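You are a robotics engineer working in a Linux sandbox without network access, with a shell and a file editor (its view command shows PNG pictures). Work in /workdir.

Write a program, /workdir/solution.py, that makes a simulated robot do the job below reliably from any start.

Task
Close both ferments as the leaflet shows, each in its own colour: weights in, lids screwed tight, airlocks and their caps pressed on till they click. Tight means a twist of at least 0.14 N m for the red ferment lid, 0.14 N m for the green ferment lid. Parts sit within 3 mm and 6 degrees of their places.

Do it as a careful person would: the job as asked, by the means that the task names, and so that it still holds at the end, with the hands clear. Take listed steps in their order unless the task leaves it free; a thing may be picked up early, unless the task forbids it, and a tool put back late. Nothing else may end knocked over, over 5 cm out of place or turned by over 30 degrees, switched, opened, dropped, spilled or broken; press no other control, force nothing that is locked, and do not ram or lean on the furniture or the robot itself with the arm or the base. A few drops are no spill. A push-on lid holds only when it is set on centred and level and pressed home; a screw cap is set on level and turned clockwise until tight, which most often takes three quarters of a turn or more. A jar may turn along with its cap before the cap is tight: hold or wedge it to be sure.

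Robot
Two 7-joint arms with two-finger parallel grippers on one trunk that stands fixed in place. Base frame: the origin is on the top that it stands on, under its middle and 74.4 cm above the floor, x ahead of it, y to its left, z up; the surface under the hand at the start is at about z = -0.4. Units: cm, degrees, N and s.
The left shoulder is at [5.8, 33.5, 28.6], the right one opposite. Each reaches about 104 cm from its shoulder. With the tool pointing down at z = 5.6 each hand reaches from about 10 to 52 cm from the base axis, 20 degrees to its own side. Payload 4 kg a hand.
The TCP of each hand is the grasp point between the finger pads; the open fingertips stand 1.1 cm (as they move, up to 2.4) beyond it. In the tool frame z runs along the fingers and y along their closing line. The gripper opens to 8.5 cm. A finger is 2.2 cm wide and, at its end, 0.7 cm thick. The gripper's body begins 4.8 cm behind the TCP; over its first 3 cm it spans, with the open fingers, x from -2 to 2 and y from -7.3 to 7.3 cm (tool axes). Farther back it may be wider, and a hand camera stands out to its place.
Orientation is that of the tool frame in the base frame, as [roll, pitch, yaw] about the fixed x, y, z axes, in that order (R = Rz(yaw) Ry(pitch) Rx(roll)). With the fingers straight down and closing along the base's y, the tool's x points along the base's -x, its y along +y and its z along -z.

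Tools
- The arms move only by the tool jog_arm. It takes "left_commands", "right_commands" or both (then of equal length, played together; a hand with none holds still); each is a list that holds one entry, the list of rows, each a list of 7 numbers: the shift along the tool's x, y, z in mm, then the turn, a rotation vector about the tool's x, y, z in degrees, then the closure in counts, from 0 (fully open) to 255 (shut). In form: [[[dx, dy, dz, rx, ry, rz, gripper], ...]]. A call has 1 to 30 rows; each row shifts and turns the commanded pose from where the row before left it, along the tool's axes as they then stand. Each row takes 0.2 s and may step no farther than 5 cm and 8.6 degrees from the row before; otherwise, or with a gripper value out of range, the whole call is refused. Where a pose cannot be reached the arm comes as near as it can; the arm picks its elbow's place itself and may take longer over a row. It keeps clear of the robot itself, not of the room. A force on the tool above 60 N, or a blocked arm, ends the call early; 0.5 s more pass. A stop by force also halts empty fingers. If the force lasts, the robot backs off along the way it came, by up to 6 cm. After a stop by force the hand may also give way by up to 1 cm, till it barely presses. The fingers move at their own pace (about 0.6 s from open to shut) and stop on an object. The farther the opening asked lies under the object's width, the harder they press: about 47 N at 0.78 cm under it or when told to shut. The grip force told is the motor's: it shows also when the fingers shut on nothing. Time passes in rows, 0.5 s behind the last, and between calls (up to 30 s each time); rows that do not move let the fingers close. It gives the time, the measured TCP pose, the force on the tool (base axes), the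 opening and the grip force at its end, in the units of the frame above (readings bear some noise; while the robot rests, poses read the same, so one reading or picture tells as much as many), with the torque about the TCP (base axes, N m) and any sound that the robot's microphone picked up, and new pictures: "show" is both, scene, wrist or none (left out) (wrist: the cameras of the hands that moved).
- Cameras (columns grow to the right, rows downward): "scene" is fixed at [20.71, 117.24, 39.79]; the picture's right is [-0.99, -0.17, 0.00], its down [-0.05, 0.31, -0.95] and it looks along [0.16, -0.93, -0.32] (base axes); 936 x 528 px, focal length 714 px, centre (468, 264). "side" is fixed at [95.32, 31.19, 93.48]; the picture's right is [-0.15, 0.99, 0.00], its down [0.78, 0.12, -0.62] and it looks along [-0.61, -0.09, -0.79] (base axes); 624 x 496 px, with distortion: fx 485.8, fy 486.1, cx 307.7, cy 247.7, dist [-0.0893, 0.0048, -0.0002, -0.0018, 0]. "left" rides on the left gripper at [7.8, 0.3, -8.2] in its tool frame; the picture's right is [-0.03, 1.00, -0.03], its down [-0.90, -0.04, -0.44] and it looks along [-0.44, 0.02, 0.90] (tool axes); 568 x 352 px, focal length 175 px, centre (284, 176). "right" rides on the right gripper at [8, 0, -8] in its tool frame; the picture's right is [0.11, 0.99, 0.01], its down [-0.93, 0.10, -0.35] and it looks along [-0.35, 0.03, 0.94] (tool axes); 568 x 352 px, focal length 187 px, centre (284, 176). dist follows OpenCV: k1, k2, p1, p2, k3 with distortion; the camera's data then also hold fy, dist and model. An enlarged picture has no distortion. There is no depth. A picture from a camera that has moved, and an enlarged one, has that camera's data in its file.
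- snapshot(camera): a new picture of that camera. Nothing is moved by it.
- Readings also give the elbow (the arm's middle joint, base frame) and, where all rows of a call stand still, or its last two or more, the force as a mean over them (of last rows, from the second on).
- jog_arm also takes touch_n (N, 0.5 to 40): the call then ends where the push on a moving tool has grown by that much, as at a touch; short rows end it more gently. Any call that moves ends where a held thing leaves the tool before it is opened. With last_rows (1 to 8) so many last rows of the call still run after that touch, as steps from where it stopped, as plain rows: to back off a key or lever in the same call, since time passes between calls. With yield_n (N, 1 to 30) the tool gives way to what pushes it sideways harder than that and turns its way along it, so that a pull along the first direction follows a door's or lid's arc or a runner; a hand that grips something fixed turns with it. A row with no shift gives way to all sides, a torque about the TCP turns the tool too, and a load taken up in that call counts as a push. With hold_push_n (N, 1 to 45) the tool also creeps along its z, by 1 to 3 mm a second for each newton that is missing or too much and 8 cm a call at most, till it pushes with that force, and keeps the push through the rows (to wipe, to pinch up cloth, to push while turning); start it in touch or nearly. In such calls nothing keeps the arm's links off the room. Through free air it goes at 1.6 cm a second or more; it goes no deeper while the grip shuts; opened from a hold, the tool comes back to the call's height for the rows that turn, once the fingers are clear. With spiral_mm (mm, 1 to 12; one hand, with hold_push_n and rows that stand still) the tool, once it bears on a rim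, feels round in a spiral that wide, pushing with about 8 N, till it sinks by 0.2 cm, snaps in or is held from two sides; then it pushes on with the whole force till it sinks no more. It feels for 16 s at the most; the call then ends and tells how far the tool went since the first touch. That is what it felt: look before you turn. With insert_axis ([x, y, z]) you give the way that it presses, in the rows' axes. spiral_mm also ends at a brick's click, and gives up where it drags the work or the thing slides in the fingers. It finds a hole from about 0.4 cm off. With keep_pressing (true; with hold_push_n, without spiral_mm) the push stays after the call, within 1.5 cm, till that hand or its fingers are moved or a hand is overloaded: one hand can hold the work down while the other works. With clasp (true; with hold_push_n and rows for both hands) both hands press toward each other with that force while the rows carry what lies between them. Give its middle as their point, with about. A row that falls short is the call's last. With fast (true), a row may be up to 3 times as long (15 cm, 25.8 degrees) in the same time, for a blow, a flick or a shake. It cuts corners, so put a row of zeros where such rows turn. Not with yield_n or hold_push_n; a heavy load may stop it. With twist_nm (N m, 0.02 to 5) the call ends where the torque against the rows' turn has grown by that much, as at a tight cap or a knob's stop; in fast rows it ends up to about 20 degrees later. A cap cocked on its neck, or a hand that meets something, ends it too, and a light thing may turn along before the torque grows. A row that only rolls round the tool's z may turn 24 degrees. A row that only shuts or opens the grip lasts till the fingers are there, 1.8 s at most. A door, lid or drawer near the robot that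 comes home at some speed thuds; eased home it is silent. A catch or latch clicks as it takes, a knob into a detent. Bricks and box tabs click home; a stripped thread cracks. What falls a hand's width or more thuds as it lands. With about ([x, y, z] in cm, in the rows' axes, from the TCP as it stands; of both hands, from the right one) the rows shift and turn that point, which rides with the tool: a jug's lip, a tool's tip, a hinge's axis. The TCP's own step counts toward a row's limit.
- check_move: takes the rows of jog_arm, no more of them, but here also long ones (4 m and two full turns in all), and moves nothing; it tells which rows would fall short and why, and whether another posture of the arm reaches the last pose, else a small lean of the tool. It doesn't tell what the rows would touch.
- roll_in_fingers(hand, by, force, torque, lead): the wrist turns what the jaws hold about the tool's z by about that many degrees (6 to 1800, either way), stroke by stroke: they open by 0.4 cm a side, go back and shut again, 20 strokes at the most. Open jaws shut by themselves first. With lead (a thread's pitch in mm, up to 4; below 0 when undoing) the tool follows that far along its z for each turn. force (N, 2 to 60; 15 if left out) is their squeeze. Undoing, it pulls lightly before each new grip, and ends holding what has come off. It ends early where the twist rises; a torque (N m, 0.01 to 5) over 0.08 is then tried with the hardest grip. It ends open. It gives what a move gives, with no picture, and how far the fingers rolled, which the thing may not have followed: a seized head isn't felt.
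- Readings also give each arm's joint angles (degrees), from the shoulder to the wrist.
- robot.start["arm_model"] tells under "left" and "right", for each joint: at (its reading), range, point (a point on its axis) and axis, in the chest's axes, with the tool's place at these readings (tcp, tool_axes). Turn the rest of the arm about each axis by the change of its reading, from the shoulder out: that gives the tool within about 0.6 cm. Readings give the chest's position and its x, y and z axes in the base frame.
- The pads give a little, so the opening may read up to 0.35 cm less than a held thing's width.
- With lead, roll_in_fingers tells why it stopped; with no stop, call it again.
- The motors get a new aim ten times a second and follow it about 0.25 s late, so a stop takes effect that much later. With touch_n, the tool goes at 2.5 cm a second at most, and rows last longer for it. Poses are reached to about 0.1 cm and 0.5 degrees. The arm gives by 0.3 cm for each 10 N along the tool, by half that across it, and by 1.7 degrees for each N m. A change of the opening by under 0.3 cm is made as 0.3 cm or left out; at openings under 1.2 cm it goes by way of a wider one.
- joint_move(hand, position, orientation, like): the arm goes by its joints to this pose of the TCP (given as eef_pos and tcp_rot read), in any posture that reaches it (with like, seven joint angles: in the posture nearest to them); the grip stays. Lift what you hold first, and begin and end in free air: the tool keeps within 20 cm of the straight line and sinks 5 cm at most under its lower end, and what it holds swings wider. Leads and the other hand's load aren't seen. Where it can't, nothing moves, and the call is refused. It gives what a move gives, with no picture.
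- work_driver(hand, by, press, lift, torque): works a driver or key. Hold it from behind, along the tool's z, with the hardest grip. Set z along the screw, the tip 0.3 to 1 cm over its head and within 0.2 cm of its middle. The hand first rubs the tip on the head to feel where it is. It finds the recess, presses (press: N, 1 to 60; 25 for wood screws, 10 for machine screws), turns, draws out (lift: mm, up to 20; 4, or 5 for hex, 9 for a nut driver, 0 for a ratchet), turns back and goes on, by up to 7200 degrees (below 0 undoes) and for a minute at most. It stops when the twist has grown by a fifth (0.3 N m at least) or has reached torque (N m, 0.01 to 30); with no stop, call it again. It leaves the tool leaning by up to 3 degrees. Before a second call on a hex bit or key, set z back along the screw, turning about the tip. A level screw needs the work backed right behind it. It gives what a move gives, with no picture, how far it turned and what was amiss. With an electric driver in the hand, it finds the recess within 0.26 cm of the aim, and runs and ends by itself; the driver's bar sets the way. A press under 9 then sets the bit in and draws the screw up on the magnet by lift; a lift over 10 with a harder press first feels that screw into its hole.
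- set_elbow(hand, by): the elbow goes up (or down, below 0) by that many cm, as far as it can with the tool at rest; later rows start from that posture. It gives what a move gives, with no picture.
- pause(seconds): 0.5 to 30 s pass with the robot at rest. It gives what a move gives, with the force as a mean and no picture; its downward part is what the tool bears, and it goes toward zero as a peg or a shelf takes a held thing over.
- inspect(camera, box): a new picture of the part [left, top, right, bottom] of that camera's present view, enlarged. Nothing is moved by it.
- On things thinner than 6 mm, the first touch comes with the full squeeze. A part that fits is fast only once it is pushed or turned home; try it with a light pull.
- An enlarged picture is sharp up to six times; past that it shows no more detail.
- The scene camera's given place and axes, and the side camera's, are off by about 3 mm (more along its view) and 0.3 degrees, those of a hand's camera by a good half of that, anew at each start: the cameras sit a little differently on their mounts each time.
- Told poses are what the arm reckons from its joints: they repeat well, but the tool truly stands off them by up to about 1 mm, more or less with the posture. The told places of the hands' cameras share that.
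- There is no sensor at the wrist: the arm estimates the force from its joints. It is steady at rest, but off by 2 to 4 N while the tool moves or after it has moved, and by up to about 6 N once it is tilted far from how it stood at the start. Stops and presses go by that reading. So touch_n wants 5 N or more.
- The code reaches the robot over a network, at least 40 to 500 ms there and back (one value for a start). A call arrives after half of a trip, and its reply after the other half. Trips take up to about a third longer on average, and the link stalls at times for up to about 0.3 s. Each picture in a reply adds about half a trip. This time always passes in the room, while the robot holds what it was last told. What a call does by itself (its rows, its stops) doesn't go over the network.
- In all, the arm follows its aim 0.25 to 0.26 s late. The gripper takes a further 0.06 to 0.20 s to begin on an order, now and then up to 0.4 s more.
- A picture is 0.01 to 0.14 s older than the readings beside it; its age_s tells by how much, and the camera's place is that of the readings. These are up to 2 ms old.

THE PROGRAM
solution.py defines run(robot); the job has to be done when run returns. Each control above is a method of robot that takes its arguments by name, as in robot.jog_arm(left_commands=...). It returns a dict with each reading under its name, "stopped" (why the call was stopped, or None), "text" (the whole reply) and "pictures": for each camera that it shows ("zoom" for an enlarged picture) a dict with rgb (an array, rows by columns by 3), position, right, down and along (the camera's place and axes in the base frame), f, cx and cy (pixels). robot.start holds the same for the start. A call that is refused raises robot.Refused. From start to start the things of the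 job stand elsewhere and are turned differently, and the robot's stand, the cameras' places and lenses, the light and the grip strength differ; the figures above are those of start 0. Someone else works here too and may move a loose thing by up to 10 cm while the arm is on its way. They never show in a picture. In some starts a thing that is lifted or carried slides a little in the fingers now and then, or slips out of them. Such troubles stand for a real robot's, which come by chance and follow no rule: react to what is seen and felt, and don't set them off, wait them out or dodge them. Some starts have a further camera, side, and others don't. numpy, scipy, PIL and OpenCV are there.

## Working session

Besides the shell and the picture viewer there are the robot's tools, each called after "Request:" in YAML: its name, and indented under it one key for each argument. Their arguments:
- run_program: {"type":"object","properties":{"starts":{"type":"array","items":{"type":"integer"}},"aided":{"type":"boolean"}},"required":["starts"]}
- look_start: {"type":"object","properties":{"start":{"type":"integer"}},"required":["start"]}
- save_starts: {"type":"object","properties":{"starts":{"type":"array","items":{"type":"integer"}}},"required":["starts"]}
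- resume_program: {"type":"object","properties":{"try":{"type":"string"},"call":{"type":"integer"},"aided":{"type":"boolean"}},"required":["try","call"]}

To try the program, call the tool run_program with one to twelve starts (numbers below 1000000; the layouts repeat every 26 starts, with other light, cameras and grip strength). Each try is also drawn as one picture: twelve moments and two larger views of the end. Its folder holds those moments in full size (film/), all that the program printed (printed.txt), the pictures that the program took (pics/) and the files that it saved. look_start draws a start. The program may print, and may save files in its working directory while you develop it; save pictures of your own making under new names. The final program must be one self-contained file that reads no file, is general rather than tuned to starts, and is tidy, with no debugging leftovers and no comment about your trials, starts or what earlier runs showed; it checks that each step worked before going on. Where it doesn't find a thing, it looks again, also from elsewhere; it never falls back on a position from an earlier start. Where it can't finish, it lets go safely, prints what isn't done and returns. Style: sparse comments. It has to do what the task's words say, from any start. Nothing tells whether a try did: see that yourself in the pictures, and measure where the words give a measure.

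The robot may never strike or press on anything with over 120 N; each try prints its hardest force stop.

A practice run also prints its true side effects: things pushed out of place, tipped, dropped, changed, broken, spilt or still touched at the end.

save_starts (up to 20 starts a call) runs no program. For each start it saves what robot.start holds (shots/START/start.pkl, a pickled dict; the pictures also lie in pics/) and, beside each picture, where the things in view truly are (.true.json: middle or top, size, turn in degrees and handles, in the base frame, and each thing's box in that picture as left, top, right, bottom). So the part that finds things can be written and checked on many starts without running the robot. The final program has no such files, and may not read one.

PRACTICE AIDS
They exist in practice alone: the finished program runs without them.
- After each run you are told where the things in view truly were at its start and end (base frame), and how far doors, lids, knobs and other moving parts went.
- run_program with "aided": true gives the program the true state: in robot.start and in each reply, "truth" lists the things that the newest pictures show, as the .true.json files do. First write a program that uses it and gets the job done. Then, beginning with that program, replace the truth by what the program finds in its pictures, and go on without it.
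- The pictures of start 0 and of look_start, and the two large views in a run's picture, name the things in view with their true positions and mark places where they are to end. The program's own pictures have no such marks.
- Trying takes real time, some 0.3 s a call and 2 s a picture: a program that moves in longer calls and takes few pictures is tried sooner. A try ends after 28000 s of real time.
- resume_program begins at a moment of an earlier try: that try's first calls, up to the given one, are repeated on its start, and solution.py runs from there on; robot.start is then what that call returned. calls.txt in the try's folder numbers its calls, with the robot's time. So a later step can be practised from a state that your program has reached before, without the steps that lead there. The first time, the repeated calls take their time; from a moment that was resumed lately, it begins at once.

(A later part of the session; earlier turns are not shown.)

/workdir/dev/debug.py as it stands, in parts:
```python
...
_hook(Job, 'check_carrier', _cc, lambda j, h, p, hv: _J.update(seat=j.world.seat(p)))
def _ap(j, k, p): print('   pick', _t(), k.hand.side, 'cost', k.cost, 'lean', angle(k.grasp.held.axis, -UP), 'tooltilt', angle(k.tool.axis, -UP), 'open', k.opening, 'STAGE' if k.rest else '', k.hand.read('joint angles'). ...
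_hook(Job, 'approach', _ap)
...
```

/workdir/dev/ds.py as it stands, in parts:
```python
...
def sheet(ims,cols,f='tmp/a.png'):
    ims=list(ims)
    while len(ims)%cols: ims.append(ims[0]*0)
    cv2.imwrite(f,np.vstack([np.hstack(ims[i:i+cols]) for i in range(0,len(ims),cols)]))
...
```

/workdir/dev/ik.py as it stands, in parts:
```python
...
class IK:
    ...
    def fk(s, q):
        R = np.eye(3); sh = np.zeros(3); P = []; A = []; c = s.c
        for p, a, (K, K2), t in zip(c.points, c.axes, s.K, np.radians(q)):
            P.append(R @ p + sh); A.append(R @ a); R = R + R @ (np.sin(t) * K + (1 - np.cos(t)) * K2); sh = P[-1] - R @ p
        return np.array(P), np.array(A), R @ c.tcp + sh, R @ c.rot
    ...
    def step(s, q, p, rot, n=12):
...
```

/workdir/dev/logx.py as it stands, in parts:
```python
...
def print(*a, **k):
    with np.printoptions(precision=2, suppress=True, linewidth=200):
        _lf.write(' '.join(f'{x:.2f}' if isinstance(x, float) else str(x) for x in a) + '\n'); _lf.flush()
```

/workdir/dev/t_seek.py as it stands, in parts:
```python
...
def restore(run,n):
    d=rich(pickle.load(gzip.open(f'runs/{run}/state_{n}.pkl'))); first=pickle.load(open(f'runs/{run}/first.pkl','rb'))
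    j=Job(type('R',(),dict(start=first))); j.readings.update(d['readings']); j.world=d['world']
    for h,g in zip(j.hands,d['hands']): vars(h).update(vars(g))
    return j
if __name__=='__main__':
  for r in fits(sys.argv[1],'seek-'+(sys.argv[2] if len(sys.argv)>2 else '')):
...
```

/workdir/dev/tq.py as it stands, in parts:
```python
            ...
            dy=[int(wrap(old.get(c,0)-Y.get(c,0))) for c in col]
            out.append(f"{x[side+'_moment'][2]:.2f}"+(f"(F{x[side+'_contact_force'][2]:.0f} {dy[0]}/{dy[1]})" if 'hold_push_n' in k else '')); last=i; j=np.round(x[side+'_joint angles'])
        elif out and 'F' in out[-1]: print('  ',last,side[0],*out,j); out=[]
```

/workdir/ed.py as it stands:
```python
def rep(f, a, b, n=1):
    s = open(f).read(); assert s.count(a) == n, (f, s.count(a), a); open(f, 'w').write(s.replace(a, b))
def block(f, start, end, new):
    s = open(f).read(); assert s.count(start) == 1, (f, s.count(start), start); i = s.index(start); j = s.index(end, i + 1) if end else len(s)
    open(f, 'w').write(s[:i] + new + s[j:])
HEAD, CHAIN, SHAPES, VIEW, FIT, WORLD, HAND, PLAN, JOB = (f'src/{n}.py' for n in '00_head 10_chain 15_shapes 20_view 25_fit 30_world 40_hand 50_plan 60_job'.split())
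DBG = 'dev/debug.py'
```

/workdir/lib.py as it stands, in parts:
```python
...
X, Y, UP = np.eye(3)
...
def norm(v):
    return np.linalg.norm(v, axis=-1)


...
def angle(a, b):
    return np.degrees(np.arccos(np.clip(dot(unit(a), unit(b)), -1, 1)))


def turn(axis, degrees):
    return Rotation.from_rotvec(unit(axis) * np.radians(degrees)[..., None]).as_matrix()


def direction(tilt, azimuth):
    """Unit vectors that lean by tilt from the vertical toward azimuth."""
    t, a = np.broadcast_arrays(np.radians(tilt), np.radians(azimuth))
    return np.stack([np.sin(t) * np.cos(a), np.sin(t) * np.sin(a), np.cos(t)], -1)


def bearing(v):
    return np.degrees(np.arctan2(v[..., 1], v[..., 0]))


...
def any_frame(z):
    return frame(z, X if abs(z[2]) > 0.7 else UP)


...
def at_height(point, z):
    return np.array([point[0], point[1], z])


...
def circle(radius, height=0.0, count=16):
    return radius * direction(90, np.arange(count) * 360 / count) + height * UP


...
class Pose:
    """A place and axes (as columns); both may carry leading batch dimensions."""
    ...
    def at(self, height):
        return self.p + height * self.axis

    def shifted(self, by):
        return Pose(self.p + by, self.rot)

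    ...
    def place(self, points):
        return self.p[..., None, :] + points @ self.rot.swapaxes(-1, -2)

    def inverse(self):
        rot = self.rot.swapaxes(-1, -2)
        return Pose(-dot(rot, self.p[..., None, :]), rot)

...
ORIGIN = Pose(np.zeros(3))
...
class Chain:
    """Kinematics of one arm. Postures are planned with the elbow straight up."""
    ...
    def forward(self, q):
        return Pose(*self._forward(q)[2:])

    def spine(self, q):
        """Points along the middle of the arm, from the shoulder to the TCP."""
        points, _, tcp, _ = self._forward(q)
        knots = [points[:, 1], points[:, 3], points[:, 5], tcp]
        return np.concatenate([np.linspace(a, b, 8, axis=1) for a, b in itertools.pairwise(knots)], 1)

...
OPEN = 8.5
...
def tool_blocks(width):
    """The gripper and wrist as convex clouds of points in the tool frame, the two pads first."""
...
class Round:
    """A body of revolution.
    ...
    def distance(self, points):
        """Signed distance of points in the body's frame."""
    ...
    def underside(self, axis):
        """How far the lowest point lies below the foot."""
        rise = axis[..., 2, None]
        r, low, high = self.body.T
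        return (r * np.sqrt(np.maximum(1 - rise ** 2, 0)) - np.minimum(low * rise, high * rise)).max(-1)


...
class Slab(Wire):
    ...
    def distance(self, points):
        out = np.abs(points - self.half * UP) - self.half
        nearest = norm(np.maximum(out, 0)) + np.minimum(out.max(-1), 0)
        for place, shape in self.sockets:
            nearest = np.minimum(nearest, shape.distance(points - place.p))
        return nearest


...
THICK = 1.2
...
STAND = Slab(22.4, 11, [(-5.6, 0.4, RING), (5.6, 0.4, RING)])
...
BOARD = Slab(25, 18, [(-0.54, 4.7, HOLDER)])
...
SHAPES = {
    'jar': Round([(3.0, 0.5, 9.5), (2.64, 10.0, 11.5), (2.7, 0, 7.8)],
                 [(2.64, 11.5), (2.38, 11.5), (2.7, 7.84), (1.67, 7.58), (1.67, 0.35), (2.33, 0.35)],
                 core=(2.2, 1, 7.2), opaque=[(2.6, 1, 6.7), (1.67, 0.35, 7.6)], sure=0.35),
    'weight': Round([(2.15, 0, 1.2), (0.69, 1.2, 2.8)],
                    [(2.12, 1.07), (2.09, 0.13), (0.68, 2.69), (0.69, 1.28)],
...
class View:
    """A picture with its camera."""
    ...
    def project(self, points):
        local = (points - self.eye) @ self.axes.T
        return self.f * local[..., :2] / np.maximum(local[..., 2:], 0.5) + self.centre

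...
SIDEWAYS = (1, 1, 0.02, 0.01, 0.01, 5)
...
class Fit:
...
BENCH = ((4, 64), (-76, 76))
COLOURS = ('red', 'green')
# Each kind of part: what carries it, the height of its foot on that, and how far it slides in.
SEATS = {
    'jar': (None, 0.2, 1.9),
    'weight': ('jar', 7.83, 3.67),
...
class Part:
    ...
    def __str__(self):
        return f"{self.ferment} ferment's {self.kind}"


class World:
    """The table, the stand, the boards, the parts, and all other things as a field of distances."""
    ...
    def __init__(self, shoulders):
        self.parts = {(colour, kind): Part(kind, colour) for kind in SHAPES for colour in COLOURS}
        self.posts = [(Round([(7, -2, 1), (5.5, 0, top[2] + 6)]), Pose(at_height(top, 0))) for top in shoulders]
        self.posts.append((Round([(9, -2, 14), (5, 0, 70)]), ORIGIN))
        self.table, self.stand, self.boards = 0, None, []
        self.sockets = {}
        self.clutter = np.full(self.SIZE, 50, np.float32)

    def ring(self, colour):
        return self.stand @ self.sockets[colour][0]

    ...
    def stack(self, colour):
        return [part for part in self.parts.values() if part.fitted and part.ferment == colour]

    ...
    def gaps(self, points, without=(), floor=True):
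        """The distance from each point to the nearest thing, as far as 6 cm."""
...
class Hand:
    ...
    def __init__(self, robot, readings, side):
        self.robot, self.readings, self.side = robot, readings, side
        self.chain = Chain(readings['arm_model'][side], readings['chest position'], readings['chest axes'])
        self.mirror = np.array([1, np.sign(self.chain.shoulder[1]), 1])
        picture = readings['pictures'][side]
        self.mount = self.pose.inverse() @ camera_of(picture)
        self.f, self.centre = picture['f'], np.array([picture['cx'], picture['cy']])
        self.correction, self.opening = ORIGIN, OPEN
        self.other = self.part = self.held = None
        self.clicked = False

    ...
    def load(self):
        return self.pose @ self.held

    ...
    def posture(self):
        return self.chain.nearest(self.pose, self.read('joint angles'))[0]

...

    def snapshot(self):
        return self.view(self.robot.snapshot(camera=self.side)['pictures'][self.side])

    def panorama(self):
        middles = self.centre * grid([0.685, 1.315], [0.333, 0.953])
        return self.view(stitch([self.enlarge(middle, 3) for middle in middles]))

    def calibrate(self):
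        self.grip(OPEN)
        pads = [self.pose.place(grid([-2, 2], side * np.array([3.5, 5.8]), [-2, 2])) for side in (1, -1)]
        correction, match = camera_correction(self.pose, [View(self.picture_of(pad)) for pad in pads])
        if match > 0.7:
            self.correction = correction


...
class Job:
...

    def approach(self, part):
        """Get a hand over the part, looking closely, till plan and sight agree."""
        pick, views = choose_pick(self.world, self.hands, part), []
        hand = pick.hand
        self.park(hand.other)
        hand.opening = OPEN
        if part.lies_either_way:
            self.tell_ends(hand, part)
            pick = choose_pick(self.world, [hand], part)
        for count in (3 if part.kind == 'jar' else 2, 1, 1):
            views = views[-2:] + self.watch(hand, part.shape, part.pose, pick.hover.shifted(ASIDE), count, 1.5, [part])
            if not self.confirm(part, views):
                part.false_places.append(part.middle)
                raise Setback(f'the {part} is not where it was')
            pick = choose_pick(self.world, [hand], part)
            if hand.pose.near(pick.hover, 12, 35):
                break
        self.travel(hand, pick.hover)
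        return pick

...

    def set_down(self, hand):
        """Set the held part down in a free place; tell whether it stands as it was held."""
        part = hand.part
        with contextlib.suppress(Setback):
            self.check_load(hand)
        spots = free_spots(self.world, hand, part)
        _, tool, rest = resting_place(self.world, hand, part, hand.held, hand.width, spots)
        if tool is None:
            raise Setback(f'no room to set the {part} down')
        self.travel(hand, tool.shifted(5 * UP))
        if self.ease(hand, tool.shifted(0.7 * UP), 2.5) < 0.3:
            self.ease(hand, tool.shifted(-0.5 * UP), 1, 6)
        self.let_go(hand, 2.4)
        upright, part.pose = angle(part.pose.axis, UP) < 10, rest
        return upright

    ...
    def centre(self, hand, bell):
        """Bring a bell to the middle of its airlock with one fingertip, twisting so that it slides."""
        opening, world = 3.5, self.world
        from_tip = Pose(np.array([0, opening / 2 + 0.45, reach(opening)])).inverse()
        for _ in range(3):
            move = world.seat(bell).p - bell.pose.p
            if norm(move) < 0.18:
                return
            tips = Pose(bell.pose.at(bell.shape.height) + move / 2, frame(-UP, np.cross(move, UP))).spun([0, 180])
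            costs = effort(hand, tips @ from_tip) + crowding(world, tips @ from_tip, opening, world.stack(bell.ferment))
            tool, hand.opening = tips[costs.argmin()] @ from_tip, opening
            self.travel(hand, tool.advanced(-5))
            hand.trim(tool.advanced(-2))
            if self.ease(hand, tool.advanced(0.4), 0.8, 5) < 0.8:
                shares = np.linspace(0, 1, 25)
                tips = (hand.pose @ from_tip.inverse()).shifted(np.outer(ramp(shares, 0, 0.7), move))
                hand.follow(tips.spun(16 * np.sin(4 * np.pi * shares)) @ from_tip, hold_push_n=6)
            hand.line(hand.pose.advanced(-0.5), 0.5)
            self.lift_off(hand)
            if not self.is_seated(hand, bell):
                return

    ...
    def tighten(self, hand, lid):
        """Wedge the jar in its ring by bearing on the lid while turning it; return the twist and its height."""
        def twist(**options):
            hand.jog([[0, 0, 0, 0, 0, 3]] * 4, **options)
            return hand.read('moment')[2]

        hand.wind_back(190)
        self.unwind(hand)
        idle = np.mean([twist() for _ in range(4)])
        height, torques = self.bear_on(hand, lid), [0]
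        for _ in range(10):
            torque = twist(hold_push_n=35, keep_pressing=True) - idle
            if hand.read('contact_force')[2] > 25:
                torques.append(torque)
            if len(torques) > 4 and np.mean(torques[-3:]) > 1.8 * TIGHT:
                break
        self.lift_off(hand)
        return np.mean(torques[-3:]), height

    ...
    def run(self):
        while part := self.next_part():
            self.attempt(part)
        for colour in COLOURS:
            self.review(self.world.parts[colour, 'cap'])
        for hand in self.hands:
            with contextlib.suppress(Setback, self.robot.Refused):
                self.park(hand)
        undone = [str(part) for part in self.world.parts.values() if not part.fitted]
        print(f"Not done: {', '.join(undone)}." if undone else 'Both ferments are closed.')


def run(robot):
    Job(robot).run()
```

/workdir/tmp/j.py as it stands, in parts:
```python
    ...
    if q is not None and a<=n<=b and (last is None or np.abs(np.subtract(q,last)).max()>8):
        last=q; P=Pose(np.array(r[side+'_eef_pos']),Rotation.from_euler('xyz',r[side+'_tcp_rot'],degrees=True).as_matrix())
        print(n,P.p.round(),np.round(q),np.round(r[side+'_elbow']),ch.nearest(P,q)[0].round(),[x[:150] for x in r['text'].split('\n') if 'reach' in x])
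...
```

```bash
cd /workdir && cat > tmp/t.py <<'E'
import sys; sys.path.insert(0,'dev')
from t_seek import *
best={}
for d in sorted(glob.glob('runs/0[1-9]*')):
    st=sorted(glob.glob(d+'/state_*.pkl'),key=lambda f:int(f.split('_')[-1][:-4]))
    if st and int(st[0].split('_')[-1][:-4])<100 and os.path.exists(d+'/first.pkl'): best[int(d.split('start')[1])%26]=(d[5:],int(st[0].split('_')[-1][:-4]))
out={}
for s in sorted(best):
    j=restore(*best[s]); w=j.world
    if not all(p.pose for p in w.parts.values()): print('missing',s); continue
    top=((w.clutter<0.1)*np.arange(60)).max(2); ij=np.argwhere(top>0); pts=np.c_[ij,top[top>0]]*w.CELL+w.CORNER
    first=pickle.load(open(f'runs/{best[s][0]}/first.pkl','rb')); first.pop('truth',0)
    for p in first['pictures'].values(): p['rgb']=None
    P=lambda p:(np.array(p.p),np.array(p.rot))
    out[s]=dict(start=first,pts=pts,table=w.table,stand=P(w.stand),boards=[P(b) for b in w.boards],parts={k:P(p.pose) for k,p in w.parts.items()},redfirst=w.sockets['red'][0].p[0]<0)
pickle.dump(out,open('data/layouts.pkl','wb')); print(list(out))
E
cp tmp/t.py dev/layouts.py; ./py tmp/t.py
cat > dev/dry.py <<'E'
"""Kinematic dry run: dry.py first last step [v]"""
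import sys, os; sys.path.insert(0, 'dev')
os.environ['OPENBLAS_NUM_THREADS'] = '1'
import pickle, time, traceback, builtins
import lib
from lib import *
from ik import IK
cv2.setNumThreads(1); np.set_printoptions(precision=1, suppress=True, linewidth=200)
LAY = pickle.load(open('data/layouts.pkl', 'rb')); S = {}; V = 'v' in sys.argv
def say(*a): S['log'].append(' '.join(f'{x:.1f}' if isinstance(x, (float, np.floating)) else str(x) for x in a)); V and builtins.print(S['log'][-1], flush=True)
lib.print = say
def where():
    f = sys._getframe(); n = []
    while f:
        if f.f_code.co_filename.endswith('lib.py'): n.append(f.f_code.co_name)
        f = f.f_back
    return [x for x in n if x not in ('jog', 'follow', 'run', 'attempt', 'fit', '<listcomp>')][::-1]
class Fake:
    class Refused(Exception): pass
    def __init__(s, start):
        s.start = dict(start); s.ik = {}; s.q = {}; s.w = {}; s.block = {}; s.clock = 0; s.n = 0
        for h in ('left', 'right'):
            s.ik[h] = IK(Chain(start['arm_model'][h], start['chest position'], start['chest axes'])); s.q[h] = np.array(start[h + '_joint angles']); s.w[h] = 8.5; s.block[h] = 0
    def reply(s, text='', F=0, M=0):
        r = dict(text=text, stopped=None, clock=s.clock); s.n += 1
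        for h in s.q:
            _, _, p, R = s.ik[h].fk(s.q[h])
            r.update({h + '_eef_pos': p, h + '_tcp_rot': Rotation.from_matrix(R).as_euler('xyz', degrees=True), h + '_joint angles': s.q[h], h + '_gripper_width': s.w[h], h + '_contact_force': [0, 0, F], h + '_moment': [0, 0, M]})
        return r
    def meets(s, h, q):
        o = 'left' if h == 'right' else 'right'
        a = s.ik[h].c.spine(np.atleast_2d(q)); b = s.ik[o].c.spine(s.q[o][None])[0]
        return norm(a[:, :22, None] - b).min((1, 2)) < 11.5
    def check(s, h, qs):
        if not len(qs): return
        j = S['job']; hand = j.hands[h == 'right']; w = S['true']; qs = np.array(qs); wh = where(); part = S.get('part')
        tools = hand.chain.forward(qs); free = 'travel' in wh or 'unwind' in wh
        without = [hand.part] if free and 'wind' not in wh and 'tighten' not in wh else [part] + (w.stack(part.ferment) if part else [])
        cloud = np.vstack(tool_blocks(s.w[h]))
        if free or (wh[-2:] == ['line_up', 'line']): cloud = hand.cloud if hand.part else cloud; without = without if free else [hand.part]
        g = np.minimum(w.gaps(tools.place(cloud), without).min(1), w.gaps(hand.chain.spine(qs)[:, 8:16]).min(1) - 4)
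        if g.min() < (0.5 if free else -0.15) and not (wh[-1] == 'grip' or 'set_down' in wh and not free and g.min() > -0.6):
            i = g.argmin(); P = tools[i].place(cloud); k = w.gaps(P, without).argmin()
            say('  NEAR' if g.min() > 0 else '  HIT', f'{g.min():.2f}', h, '/'.join(wh), part, 'at', P[k], 'tool pt', cloud[k], f'row {i}/{len(g)}')
    def jog_arm(s, left_commands=None, right_commands=None, **o):
        h = 'left' if left_commands else 'right'; rows = (left_commands or right_commands)[0]; ik = s.ik[h]; q = s.q[h]; _, _, p, R = ik.fk(q); qs = []
        assert 1 <= len(rows) <= 30
        for r in rows:
            r = np.array(r)
            if norm(r[:3]) > 50 or norm(r[3:6]) > (24 if not r[:5].any() else 8.6): say('  REFUSED row', r, where()); raise s.Refused('row')
        for i, r in enumerate(rows):
            p = p + R @ np.array(r[:3]) / 10; R = R @ Rotation.from_rotvec(r[3:6], degrees=True).as_matrix()
            q, ep, er = ik.step(q, p, R, 25); qs.append(q); s.clock += .2
            if ep > 1 or er > 3: say('  SHORT', h, '/'.join(where()), S.get('part'), p, q.round()); break
        m = s.meets(h, np.array(qs))
        if m.any(): say('  MEETS', h, '/'.join(where()), S.get('part')); qs = qs[:m.argmax()]
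        if qs: s.q[h] = qs[-1]
        s.clock += .6; s.w[h] = max(OPEN * (1 - rows[0][6] / 255), s.block[h]); s.check(h, qs)
        kp = bool(o.get('keep_pressing'))
        return s.reply('heard: a snap' if o.get('hold_push_n', 0) == 32 else '', 35 * kp, .4 * kp)
    def joint_move(s, hand, position, orientation, like):
        ik = s.ik[hand]; q, ep, er = ik.step(np.clip(like, *ik.c.limits.T), np.array(position), Rotation.from_euler('xyz', orientation, degrees=True).as_matrix(), 60)
        qs = np.linspace(s.q[hand], q, 12); P = ik.c.forward(qs).p; d = P[-1] - P[0]
        off = norm(P - P[0] - np.outer(np.clip((P - P[0]) @ d / (d @ d + 1e-9), 0, 1), d)).max()
        if ep > .5 or er > 2 or off > 20 or P[:, 2].min() < min(P[0, 2], P[-1, 2]) - 5 or s.meets(hand, qs).any():
            if 'unwind' not in where(): say('  REFUSED swing', '/'.join(where()), s.q[hand].round(), q.round())
            raise s.Refused('no way')
        if V and 'unwind' not in where(): say('  swing', s.q[hand].round(), q.round())
        s.q[hand] = q; s.clock += 3; s.check(hand, qs); return s.reply()
same = lambda shape, pose, *a, **k: Fit(pose, 1.)
def _refine(shape, pose, views, loose=None, *a, **k):
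    if shape is SHAPES['bell'] and loose is SIDEWAYS and 'centre' not in where(): return Fit(pose.shifted(.3 * direction(90, S['rng'].uniform(0, 360))), 1.)
    return Fit(pose, 1.)
lib.refine = _refine; lib.track = lib.realign = same; lib.fit_held = lambda shape, tool, held, view: Fit(tool @ held, 1.); lib.openness = lambda *a: 0.
lib.surface_points = lambda *a: np.zeros((0, 3))
for n in ('look', 'panorama', 'snapshot', 'calibrate'): setattr(Hand, n, lambda *a, **k: None)
Job.confirm = lambda *a: True
World.seek = lambda w, part, *a: Fit(part.pose, 1.)
_clutter = World.read_clutter
World.read_parts = World.read_clutter = lambda *a: None
def _furn(w, views): S['job'].world = S['true']
World.read_furniture = _furn
def hook(cls, name, before=None, after=None):
    f = getattr(cls, name)
    def g(self, *a, **k):
        before and before(self, *a); r = f(self, *a, **k); after and after(self, r, *a); return r
    setattr(cls, name, g)
def _picked(j, k, p):
    j.robot.block[k.hand.side] = k.grasp.width; S['picks'] += 1
    if V or k.cost > 12: say('  pick', p, k.hand.side, 'cost', k.cost, 'at', p.middle, 'tilt', round(angle(p.pose.axis, UP)), 'tooltilt', round(angle(k.tool.axis, -UP)), k.hand.posture.round(), *(['STAGE', k.rest.p] if k.rest else []))
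hook(Job, 'approach', after=_picked)
hook(Job, 'attempt', lambda j, p: S.update(part=p))
hook(Job, 'wind', lambda j, h, *a: j.robot.block.update({h.side: 6.1}), lambda j, r, h, *a: j.robot.block.update({h.side: 0}))
hook(Hand, 'release', lambda h, *a: 'wind' in where() or h.robot.block.update({h.side: 0}))
def make(seed):
    rng = S['rng'] = np.random.default_rng(seed); key = seed if seed < 26 else rng.choice(list(LAY)); L = LAY[key]
    sh = [np.array([6, y, 28.6]) for y in (33, -33)]; note = f'layout {key}'
    while True:
        T = ORIGIN if seed < 26 else Pose(np.array([rng.uniform(-6, 6), rng.uniform(-30, 30), 0]), turn(UP, rng.uniform(-25, 25)))
        w = World(sh); w.table = L['table']; w.stand = T @ Pose(*L['stand']); w.boards = [T @ Pose(*b) for b in L['boards']]
        w.sockets = dict(zip(COLOURS, STAND.sockets[::1 if L['redfirst'] else -1]))
        for k, p in w.parts.items(): p.pose = T @ Pose(*L['parts'][k])
        feet = np.array([at_height(x, w.table + .6) for x in sh])
        if seed < 26: break
        if 17 < w.stand.p[0] < 33 and -19 < w.stand.p[1] < 22 and all(12 < b.p[0] < 41 and -56 < b.p[1] < 64 and abs(bearing(b.rot[:, 0]) + 90) < 19 and BOARD.distance(b.inverse().place(feet)).min() > 5.5 for b in w.boards) and STAND.distance(w.stand.inverse().place(feet)).min() > 7 and all(norm((p.middle - feet)[:, :2]).min() > 9.5 for p in w.parts.values()): break
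    _clutter(w, np.repeat(T.place(L['pts']), 6, 0) + rng.uniform(-.3, .3, (6 * len(L['pts']), 3)) * [1, 1, 0])
    for mode in ([] if seed < 26 else ['move', 'drop']):
        p = rng.choice(list(w.parts.values())); s = p.shape; old = p.pose
        for _ in range(200):
            axis = old.axis; c = old.at(s.height / 2) + rng.uniform(3, 10) * direction(90, rng.uniform(0, 360))
            if mode == 'drop':
                c += rng.uniform() * (w.ring(p.ferment).p - old.p)
                axis = direction(rng.choice({'jar': [0, 90], 'weight': [0, 0, 132], 'lid': [0, 0, 170], 'airlock': [90], 'bell': [0, 90, 90, 180], 'cap': [0, 180]}[p.kind]), rng.uniform(0, 360))
            elif p.kind == 'airlock' and axis[2] > .5: axis = direction(90, rng.uniform(0, 360))
            on = any(BOARD.distance(b.inverse().place(at_height(c, w.table + .6)[None]))[0] < -.59 for b in w.boards)
            pose = Pose(at_height(c - s.height / 2 * axis, w.table + on * THICK + s.underside(axis)), any_frame(axis))
            pts = pose.place(s.cloud)
            if w.gaps(pts + .3 * UP, [p]).min() > .1 and norm((c - feet)[:, :2]).min() > 9.5 and c[0] > 6: p.pose = pose; note += f' {mode} {p} {p.middle} {angle(axis, UP):.0f}'; break
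    return L, w, note + f' stand {w.stand.p[:2]} ring {min(norm((w.ring(c).p - feet)[:, :2]).min() for c in COLOURS):.0f}'
def dry(seed):
    L, w, note = make(seed); r = Fake(L['start']); S.update(true=w, log=[], part=None, picks=0); t = time.time(); j = S['job'] = Job(r)
    try: j.run()
    except Exception: say('CRASH', traceback.format_exc())
    log = [x for i, x in enumerate(S['log']) if x not in S['log'][:i] and x != 'Both ferments are closed.']
    builtins.print(f"## {seed} {note}: {r.clock:.0f}s {r.n} calls {S['picks']} picks {time.time() - t:.0f}r".replace("ferment's ", ''), *([] if V else [x.replace("ferment's ", '') for x in log[:14] + log[14:][-1:]]), sep='\n', flush=True)
if __name__ == '__main__':
    for seed in eval(sys.argv[1]):
        if seed >= 26 or seed in LAY: dry(seed)
E
time ./py dev/dry.py '[22,24]'
```

```text
[0, 1, 2, 3, 4, 5, 6, 7, 8, 9, 10, 11, 12, 13, 14, 15, 16, 17, 18, 19, 22, 23, 24]
## 22 layout 22 stand [ 17.8 -11. ] ring 20: 69s 36 calls 0 picks 0r
  HIT -2.31 left survey/line red jar at [ 2.2  1.5 60.9] tool pt [ -4.    2.9 -35. ] row 3/4
  HIT -4.71 left survey/line red jar at [-0.3  0.1 59. ] tool pt [ -1.5   4.8 -31. ] row 2/3
  HIT -3.56 left survey/line red jar at [ 1.3  0.6 63.9] tool pt [  1.5   4.8 -35. ] row 0/4
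  HIT -2.84 right survey/line red jar at [ 1.7 -1.4 61.3] tool pt [ -4.   -2.9 -35. ] row 3/4
  HIT -4.64 right survey/line red jar at [-0.9  0.  59.4] tool pt [ -1.5  -4.8 -31. ] row 2/3
  HIT -4.11 right survey/line red jar at [ 0.7 -0.5 64.3] tool pt [  1.5  -4.8 -35. ] row 0/4
CRASH Traceback (most recent call last):
  File "/workdir/dev/dry.py", line 122, in dry
    try: j.run()
         ~~~~~^^
  File "/workdir/lib.py", line 1897, in run
    self.attempt(part)
    ~~~~~~~~~~~~^^^^^^
  File "/workdir/dev/dry.py", line 86, in g
    before and before(self, *a); r = f(self, *a, **k); after and after(self, r, *a); return r
                                     ~^^^^^^^^^^^^^^^
  File "/workdir/lib.py", line 1873, in attempt
    self.fit(part)
    ~~~~~~~~^^^^^^
  File "/workdir/lib.py", line 1826, in fit
    pick = self.take(part)
  File "/workdir/lib.py", line 1636, in take
    pick = self.approach(part)
  File "/workdir/dev/dry.py", line 86, in g
    before and before(self, *a); r = f(self, *a, **k); after and after(self, r, *a); return r
                                     ~^^^^^^^^^^^^^^^
  File "/workdir/lib.py", line 1617, in approach
    pick, views = choose_pick(self.world, self.hands, part), []
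                  ~~~~~~~~~~~^^^^^^^^^^^^^^^^^^^^^^^^^^^^^^
  File "/workdir/lib.py", line 1353, in choose_pick
    best = direct_pick(world, hands, part, part.pose)
  File "/workdir/lib.py", line 1315, in direct_pick
    for pick in picks(world, hands, part, pose, True):
                ~~~~~^^^^^^^^^^^^^^^^^^^^^^^^^^^^^^^^
  File "/workdir/lib.py", line 1294, in picks
    tools = Pose(pose.p, any_frame(pose.axis)).spun(YAWS) @ grasp.held.inverse()
                 ^^^^^^
AttributeError: 'NoneType' object has no attribute 'p'

## 24 layout 24 stand [22.2 -6.6] ring 27: 76s 38 calls 0 picks 0r
  HIT -2.75 left survey/line red jar at [ 2.2  0.6 60.9] tool pt [ -4.    2.9 -35. ] row 3/4
  HIT -5.35 left survey/line red jar at [-0.4 -0.8 59. ] tool pt [ -1.5   4.8 -31. ] row 2/3
  HIT -3.84 left survey/line red jar at [-1.1  0.2 62. ] tool pt [ -1.5   4.8 -35. ] row 0/4
  HIT -3.33 right survey/line red jar at [ 1.5 -0.7 60.6] tool pt [ -4.   -2.9 -35. ] row 3/4
  HIT -5.29 right survey/line red jar at [ 0.7  0.5 65.6] tool pt [  4.   -2.9 -35. ] row 2/3
  HIT -4.42 right survey/line red jar at [ 0.6  0.1 63.6] tool pt [  1.5  -4.8 -35. ] row 0/4
CRASH Traceback (most recent call last):
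  File "/workdir/dev/dry.py", line 122, in dry
    try: j.run()
         ~~~~~^^
  File "/workdir/lib.py", line 1897, in run
    self.attempt(part)
    ~~~~~~~~~~~~^^^^^^
  File "/workdir/dev/dry.py", line 86, in g
    before and before(self, *a); r = f(self, *a, **k); after and after(self, r, *a); return r
                                     ~^^^^^^^^^^^^^^^
  File "/workdir/lib.py", line 1873, in attempt
    self.fit(part)
    ~~~~~~~~^^^^^^
  File "/workdir/lib.py", line 1826, in fit
    pick = self.take(part)
  File "/workdir/lib.py", line 1636, in take
    pick = self.approach(part)
  File "/workdir/dev/dry.py", line 86, in g
    before and before(self, *a); r = f(self, *a, **k); after and after(self, r, *a); return r
                                     ~^^^^^^^^^^^^^^^
  File "/workdir/lib.py", line 1617, in approach
    pick, views = choose_pick(self.world, self.hands, part), []
                  ~~~~~~~~~~~^^^^^^^^^^^^^^^^^^^^^^^^^^^^^^
  File "/workdir/lib.py", line 1353, in choose_pick
    best = direct_pick(world, hands, part, part.pose)
  File "/workdir/lib.py", line 1315, in direct_pick
    for pick in picks(world, hands, part, pose, True):
                ~~~~~^^^^^^^^^^^^^^^^^^^^^^^^^^^^^^^^
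  File "/workdir/lib.py", line 1294, in picks
    tools = Pose(pose.p, any_frame(pose.axis)).spun(YAWS) @ grasp.held.inverse()
                 ^^^^^^
AttributeError: 'NoneType' object has no attribute 'p'

real	0m1.701s
user	0m1.557s
sys	0m0.144s
```

```bash
cd /workdir && python3 - <<'E'
from ed import *
rep('dev/dry.py',"def _furn(w, views): S['job'].world = S['true']\n","""def _furn(w, views):
    if w is S['true']: return
    for k, p in w.parts.items(): p.pose = S['true'].parts[k].pose
    vars(w).update({k: v for k, v in vars(S['true']).items() if k != 'parts'}); S['true'] = w
""")
E
cat > tmp/t.py <<'E'
import sys,json; sys.path.insert(0,'dev')
from t_seek import *
ims=[]
for run,cam in (('026_start22','scene'),('026_start22','side'),('023_start0','scene'),('026_start23','scene')):
    p=pickle.load(open(f'runs/{run}/first.pkl','rb'))['pictures'][cam]; v=View(p); im=v.rgb[...,::-1].copy()
    for z in range(0,71,10):
        for x in (0,-10,-20):
            cv2.circle(im,tuple(v.project(np.array([x,0,z])).astype(int).tolist()),3,(0,0,255) if x==0 else (0,255,0),-1)
    for y in (33,-33):
      for z in (0,14,28.6):
        for q in v.project(circle(5.5,z,24)+[6,y,0]): cv2.circle(im,tuple(q.astype(int).tolist()),1,(255,0,0),-1)
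    ims.append(cv2.resize(im,(800,500)))
sheet(ims,2)
E
./py tmp/t.py
```

```text
(no output)
```

View /workdir/tmp/a.png

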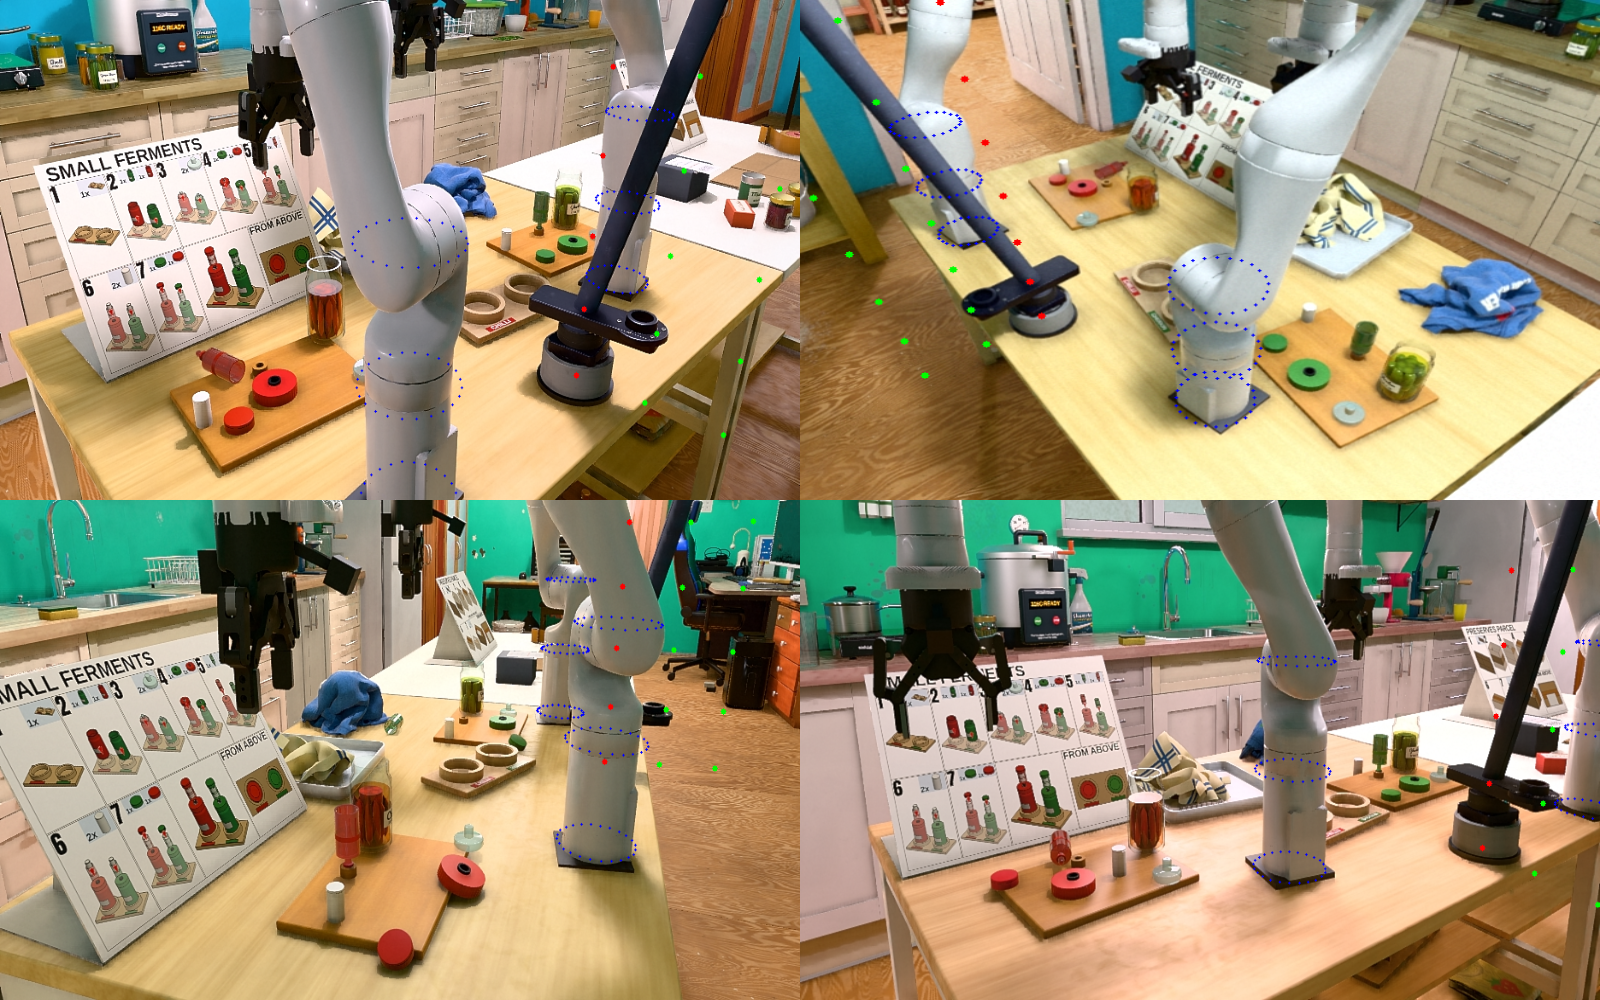

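```bash
cd /workdir && cat > tmp/e.py <<'E'
from ed import *
block(WORLD,"        self.posts = [","        self.table, self.stand, self.boards","""        self.posts = [(ARM_POST, Pose(at_height(shoulder, 0))) for shoulder in shoulders] + MAST
""")
rep(WORLD,"COLOURS = ('red', 'green')\n","""COLOURS = ('red', 'green')
ARM_POST = Round([(7, -2, 1), (5.2, 0, 21), (6.5, 21, 36)])
MAST = [(Round([(8, -2, 12)]), ORIGIN), (Round([(3, 0, 80)]), Pose(10 * UP, turn(Y, -16)))]
""")
E
./e; ./py dev/dry.py 'range(0,26,2)' > tmp/o1.txt & sleep 2; ./py dev/dry.py 'range(1,26,2)' > tmp/o2.txt; wait; cat tmp/o1.txt tmp/o2.txt | cut -c1-190
```

```text
unused: [] long: [] lines 1909
Still running in the background as job /tmp/bash_jobs.1000/2a1dbc9d465f (pid 10346).
```

```bash
cd /workdir && cat tmp/o1.txt tmp/o2.txt | sed 's/  */ /g' | cut -c1-170 | head -120; cat tmp/o1.txt tmp/o2.txt | wc -l
```

```text
## 0 layout 0 stand [23.5 6.4] ring 31: 769s 435 calls 16 picks 64r
## 2 layout 2 stand [ 25.5 -14.6] ring 26: 762s 422 calls 15 picks 68r
## 4 layout 4 stand [ 23.2 -17.4] ring 18: 785s 421 calls 15 picks 53r
## 6 layout 6 stand [ 23.7 -11.4] ring 22: 730s 405 calls 14 picks 39r
## 8 layout 8 stand [22.6 0.6] ring 31: 872s 466 calls 16 picks 59r
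## 10 layout 10 stand [31.8 20. ] ring 29: 688s 387 calls 13 picks 28r
## 12 layout 12 stand [ 23.9 -12.9] ring 22: 729s 407 calls 14 picks 38r
## 14 layout 14 stand [20.6 9. ] ring 22: 735s 415 calls 15 picks 31r
## 16 layout 16 stand [ 26.5 -11.5] ring 29: 528s 291 calls 9 picks 24r
Setback: no way to take the green weight.
Not done: green weight, green lid, green airlock, green bell, green cap.
## 18 layout 18 stand [20.8 -7.1] ring 24: 805s 444 calls 16 picks 72r
## 22 layout 22 stand [ 17.8 -11. ] ring 20: 839s 447 calls 16 picks 47r
## 24 layout 24 stand [22.2 -6.6] ring 27: 561s 295 calls 9 picks 85r
 SHORT right line_up/check_carrier/watch/travel/drive red jar [30. -8.7 25.1] [ 52. 48. 35. 77. 155. -118. -176.]
 REFUSED swing line_up/check_carrier/watch/travel/swing_to [ 52. 48. 35. 77. 155. -118. -176.] [ 44. 55. -0. 80. -22. 96. -19.]
 SHORT right line_up/check_carrier/watch/travel/drive red jar [71.7 8.4 23.9] [ 74. 64. 81. 83. 95. -41. -176.]
 REFUSED swing line_up/check_carrier/watch/travel/swing_to [ 74. 64. 81. 83. 95. -41. -176.] [ 44. 55. -0. 80. -22. 96. -19.]
 SHORT right line_up/check_carrier/watch/travel/drive red jar [68.9 3.9 24.1] [ 76. 69. 95. 86. 94. -57. -176.]
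 REFUSED swing line_up/check_carrier/watch/travel/swing_to [ 76. 69. 95. 86. 94. -57. -176.] [ 44. 55. -0. 80. -22. 96. -19.]
Setback: out of reach for the right hand.
 SHORT right free/set_down/travel/drive red jar [65.2 -7.7 18. ] [ 69. 83. 112. 90. 90. -83. -176.]
 REFUSED swing free/set_down/travel/swing_to [ 69. 83. 112. 90. 90. -83. -176.] [ 6. 52. -0. 94. -28. 84. -19.]
 SHORT right free/set_down/travel/drive red jar [ 77.8 -27.4 23.8] [ 57. 64. 82. 95. 94. -28. -176.]
 REFUSED swing free/set_down/travel/swing_to [ 57. 64. 82. 95. 94. -28. -176.] [ 6. 52. -0. 94. -28. 84. -19.]
 SHORT right free/set_down/travel/drive red jar [ 74.6 -32. 25.2] [ 57. 70. 97. 99. 94. -43. -176.]
 REFUSED swing free/set_down/travel/swing_to [ 57. 70. 97. 99. 94. -43. -176.] [ 6. 52. -0. 94. -28. 84. -19.]
 HIT -1.43 right free/ease/line red jar at [ 71.5 -36.3 -1.8] tool pt [-1.1 3.7 1.5] row 29/30
Not done: red jar, red weight, red lid, red airlock, red bell, red cap.
## 1 layout 1 stand [ 23.5 -12.4] ring 27: 800s 425 calls 13 picks 45r
## 3 layout 3 stand [ 21.4 -13.1] ring 20: 828s 441 calls 16 picks 73r
## 5 layout 5 stand [29.9 -7.4] ring 31: 735s 418 calls 15 picks 58r
## 7 layout 7 stand [31.1 -8.4] ring 31: 724s 407 calls 14 picks 58r
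## 9 layout 9 stand [ 23. -10.] ring 27: 775s 422 calls 15 picks 48r
## 11 layout 11 stand [31.6 21.1] ring 25: 669s 380 calls 13 picks 46r
## 13 layout 13 stand [ 30.6 -15.2] ring 27: 787s 433 calls 15 picks 59r
## 15 layout 15 stand [ 19.4 -10.5] ring 22: 836s 452 calls 16 picks 49r
## 17 layout 17 stand [21.4 1.7] ring 29: 879s 468 calls 16 picks 47r
## 19 layout 19 stand [ 30.1 -10.9] ring 30: 765s 422 calls 14 picks 31r
## 23 layout 23 stand [18.5 17.6] ring 15: 514s 275 calls 7 picks 30r
Setback: no way to take the red weight.
Not done: red weight, red lid, red airlock, red bell, red cap.
42
```

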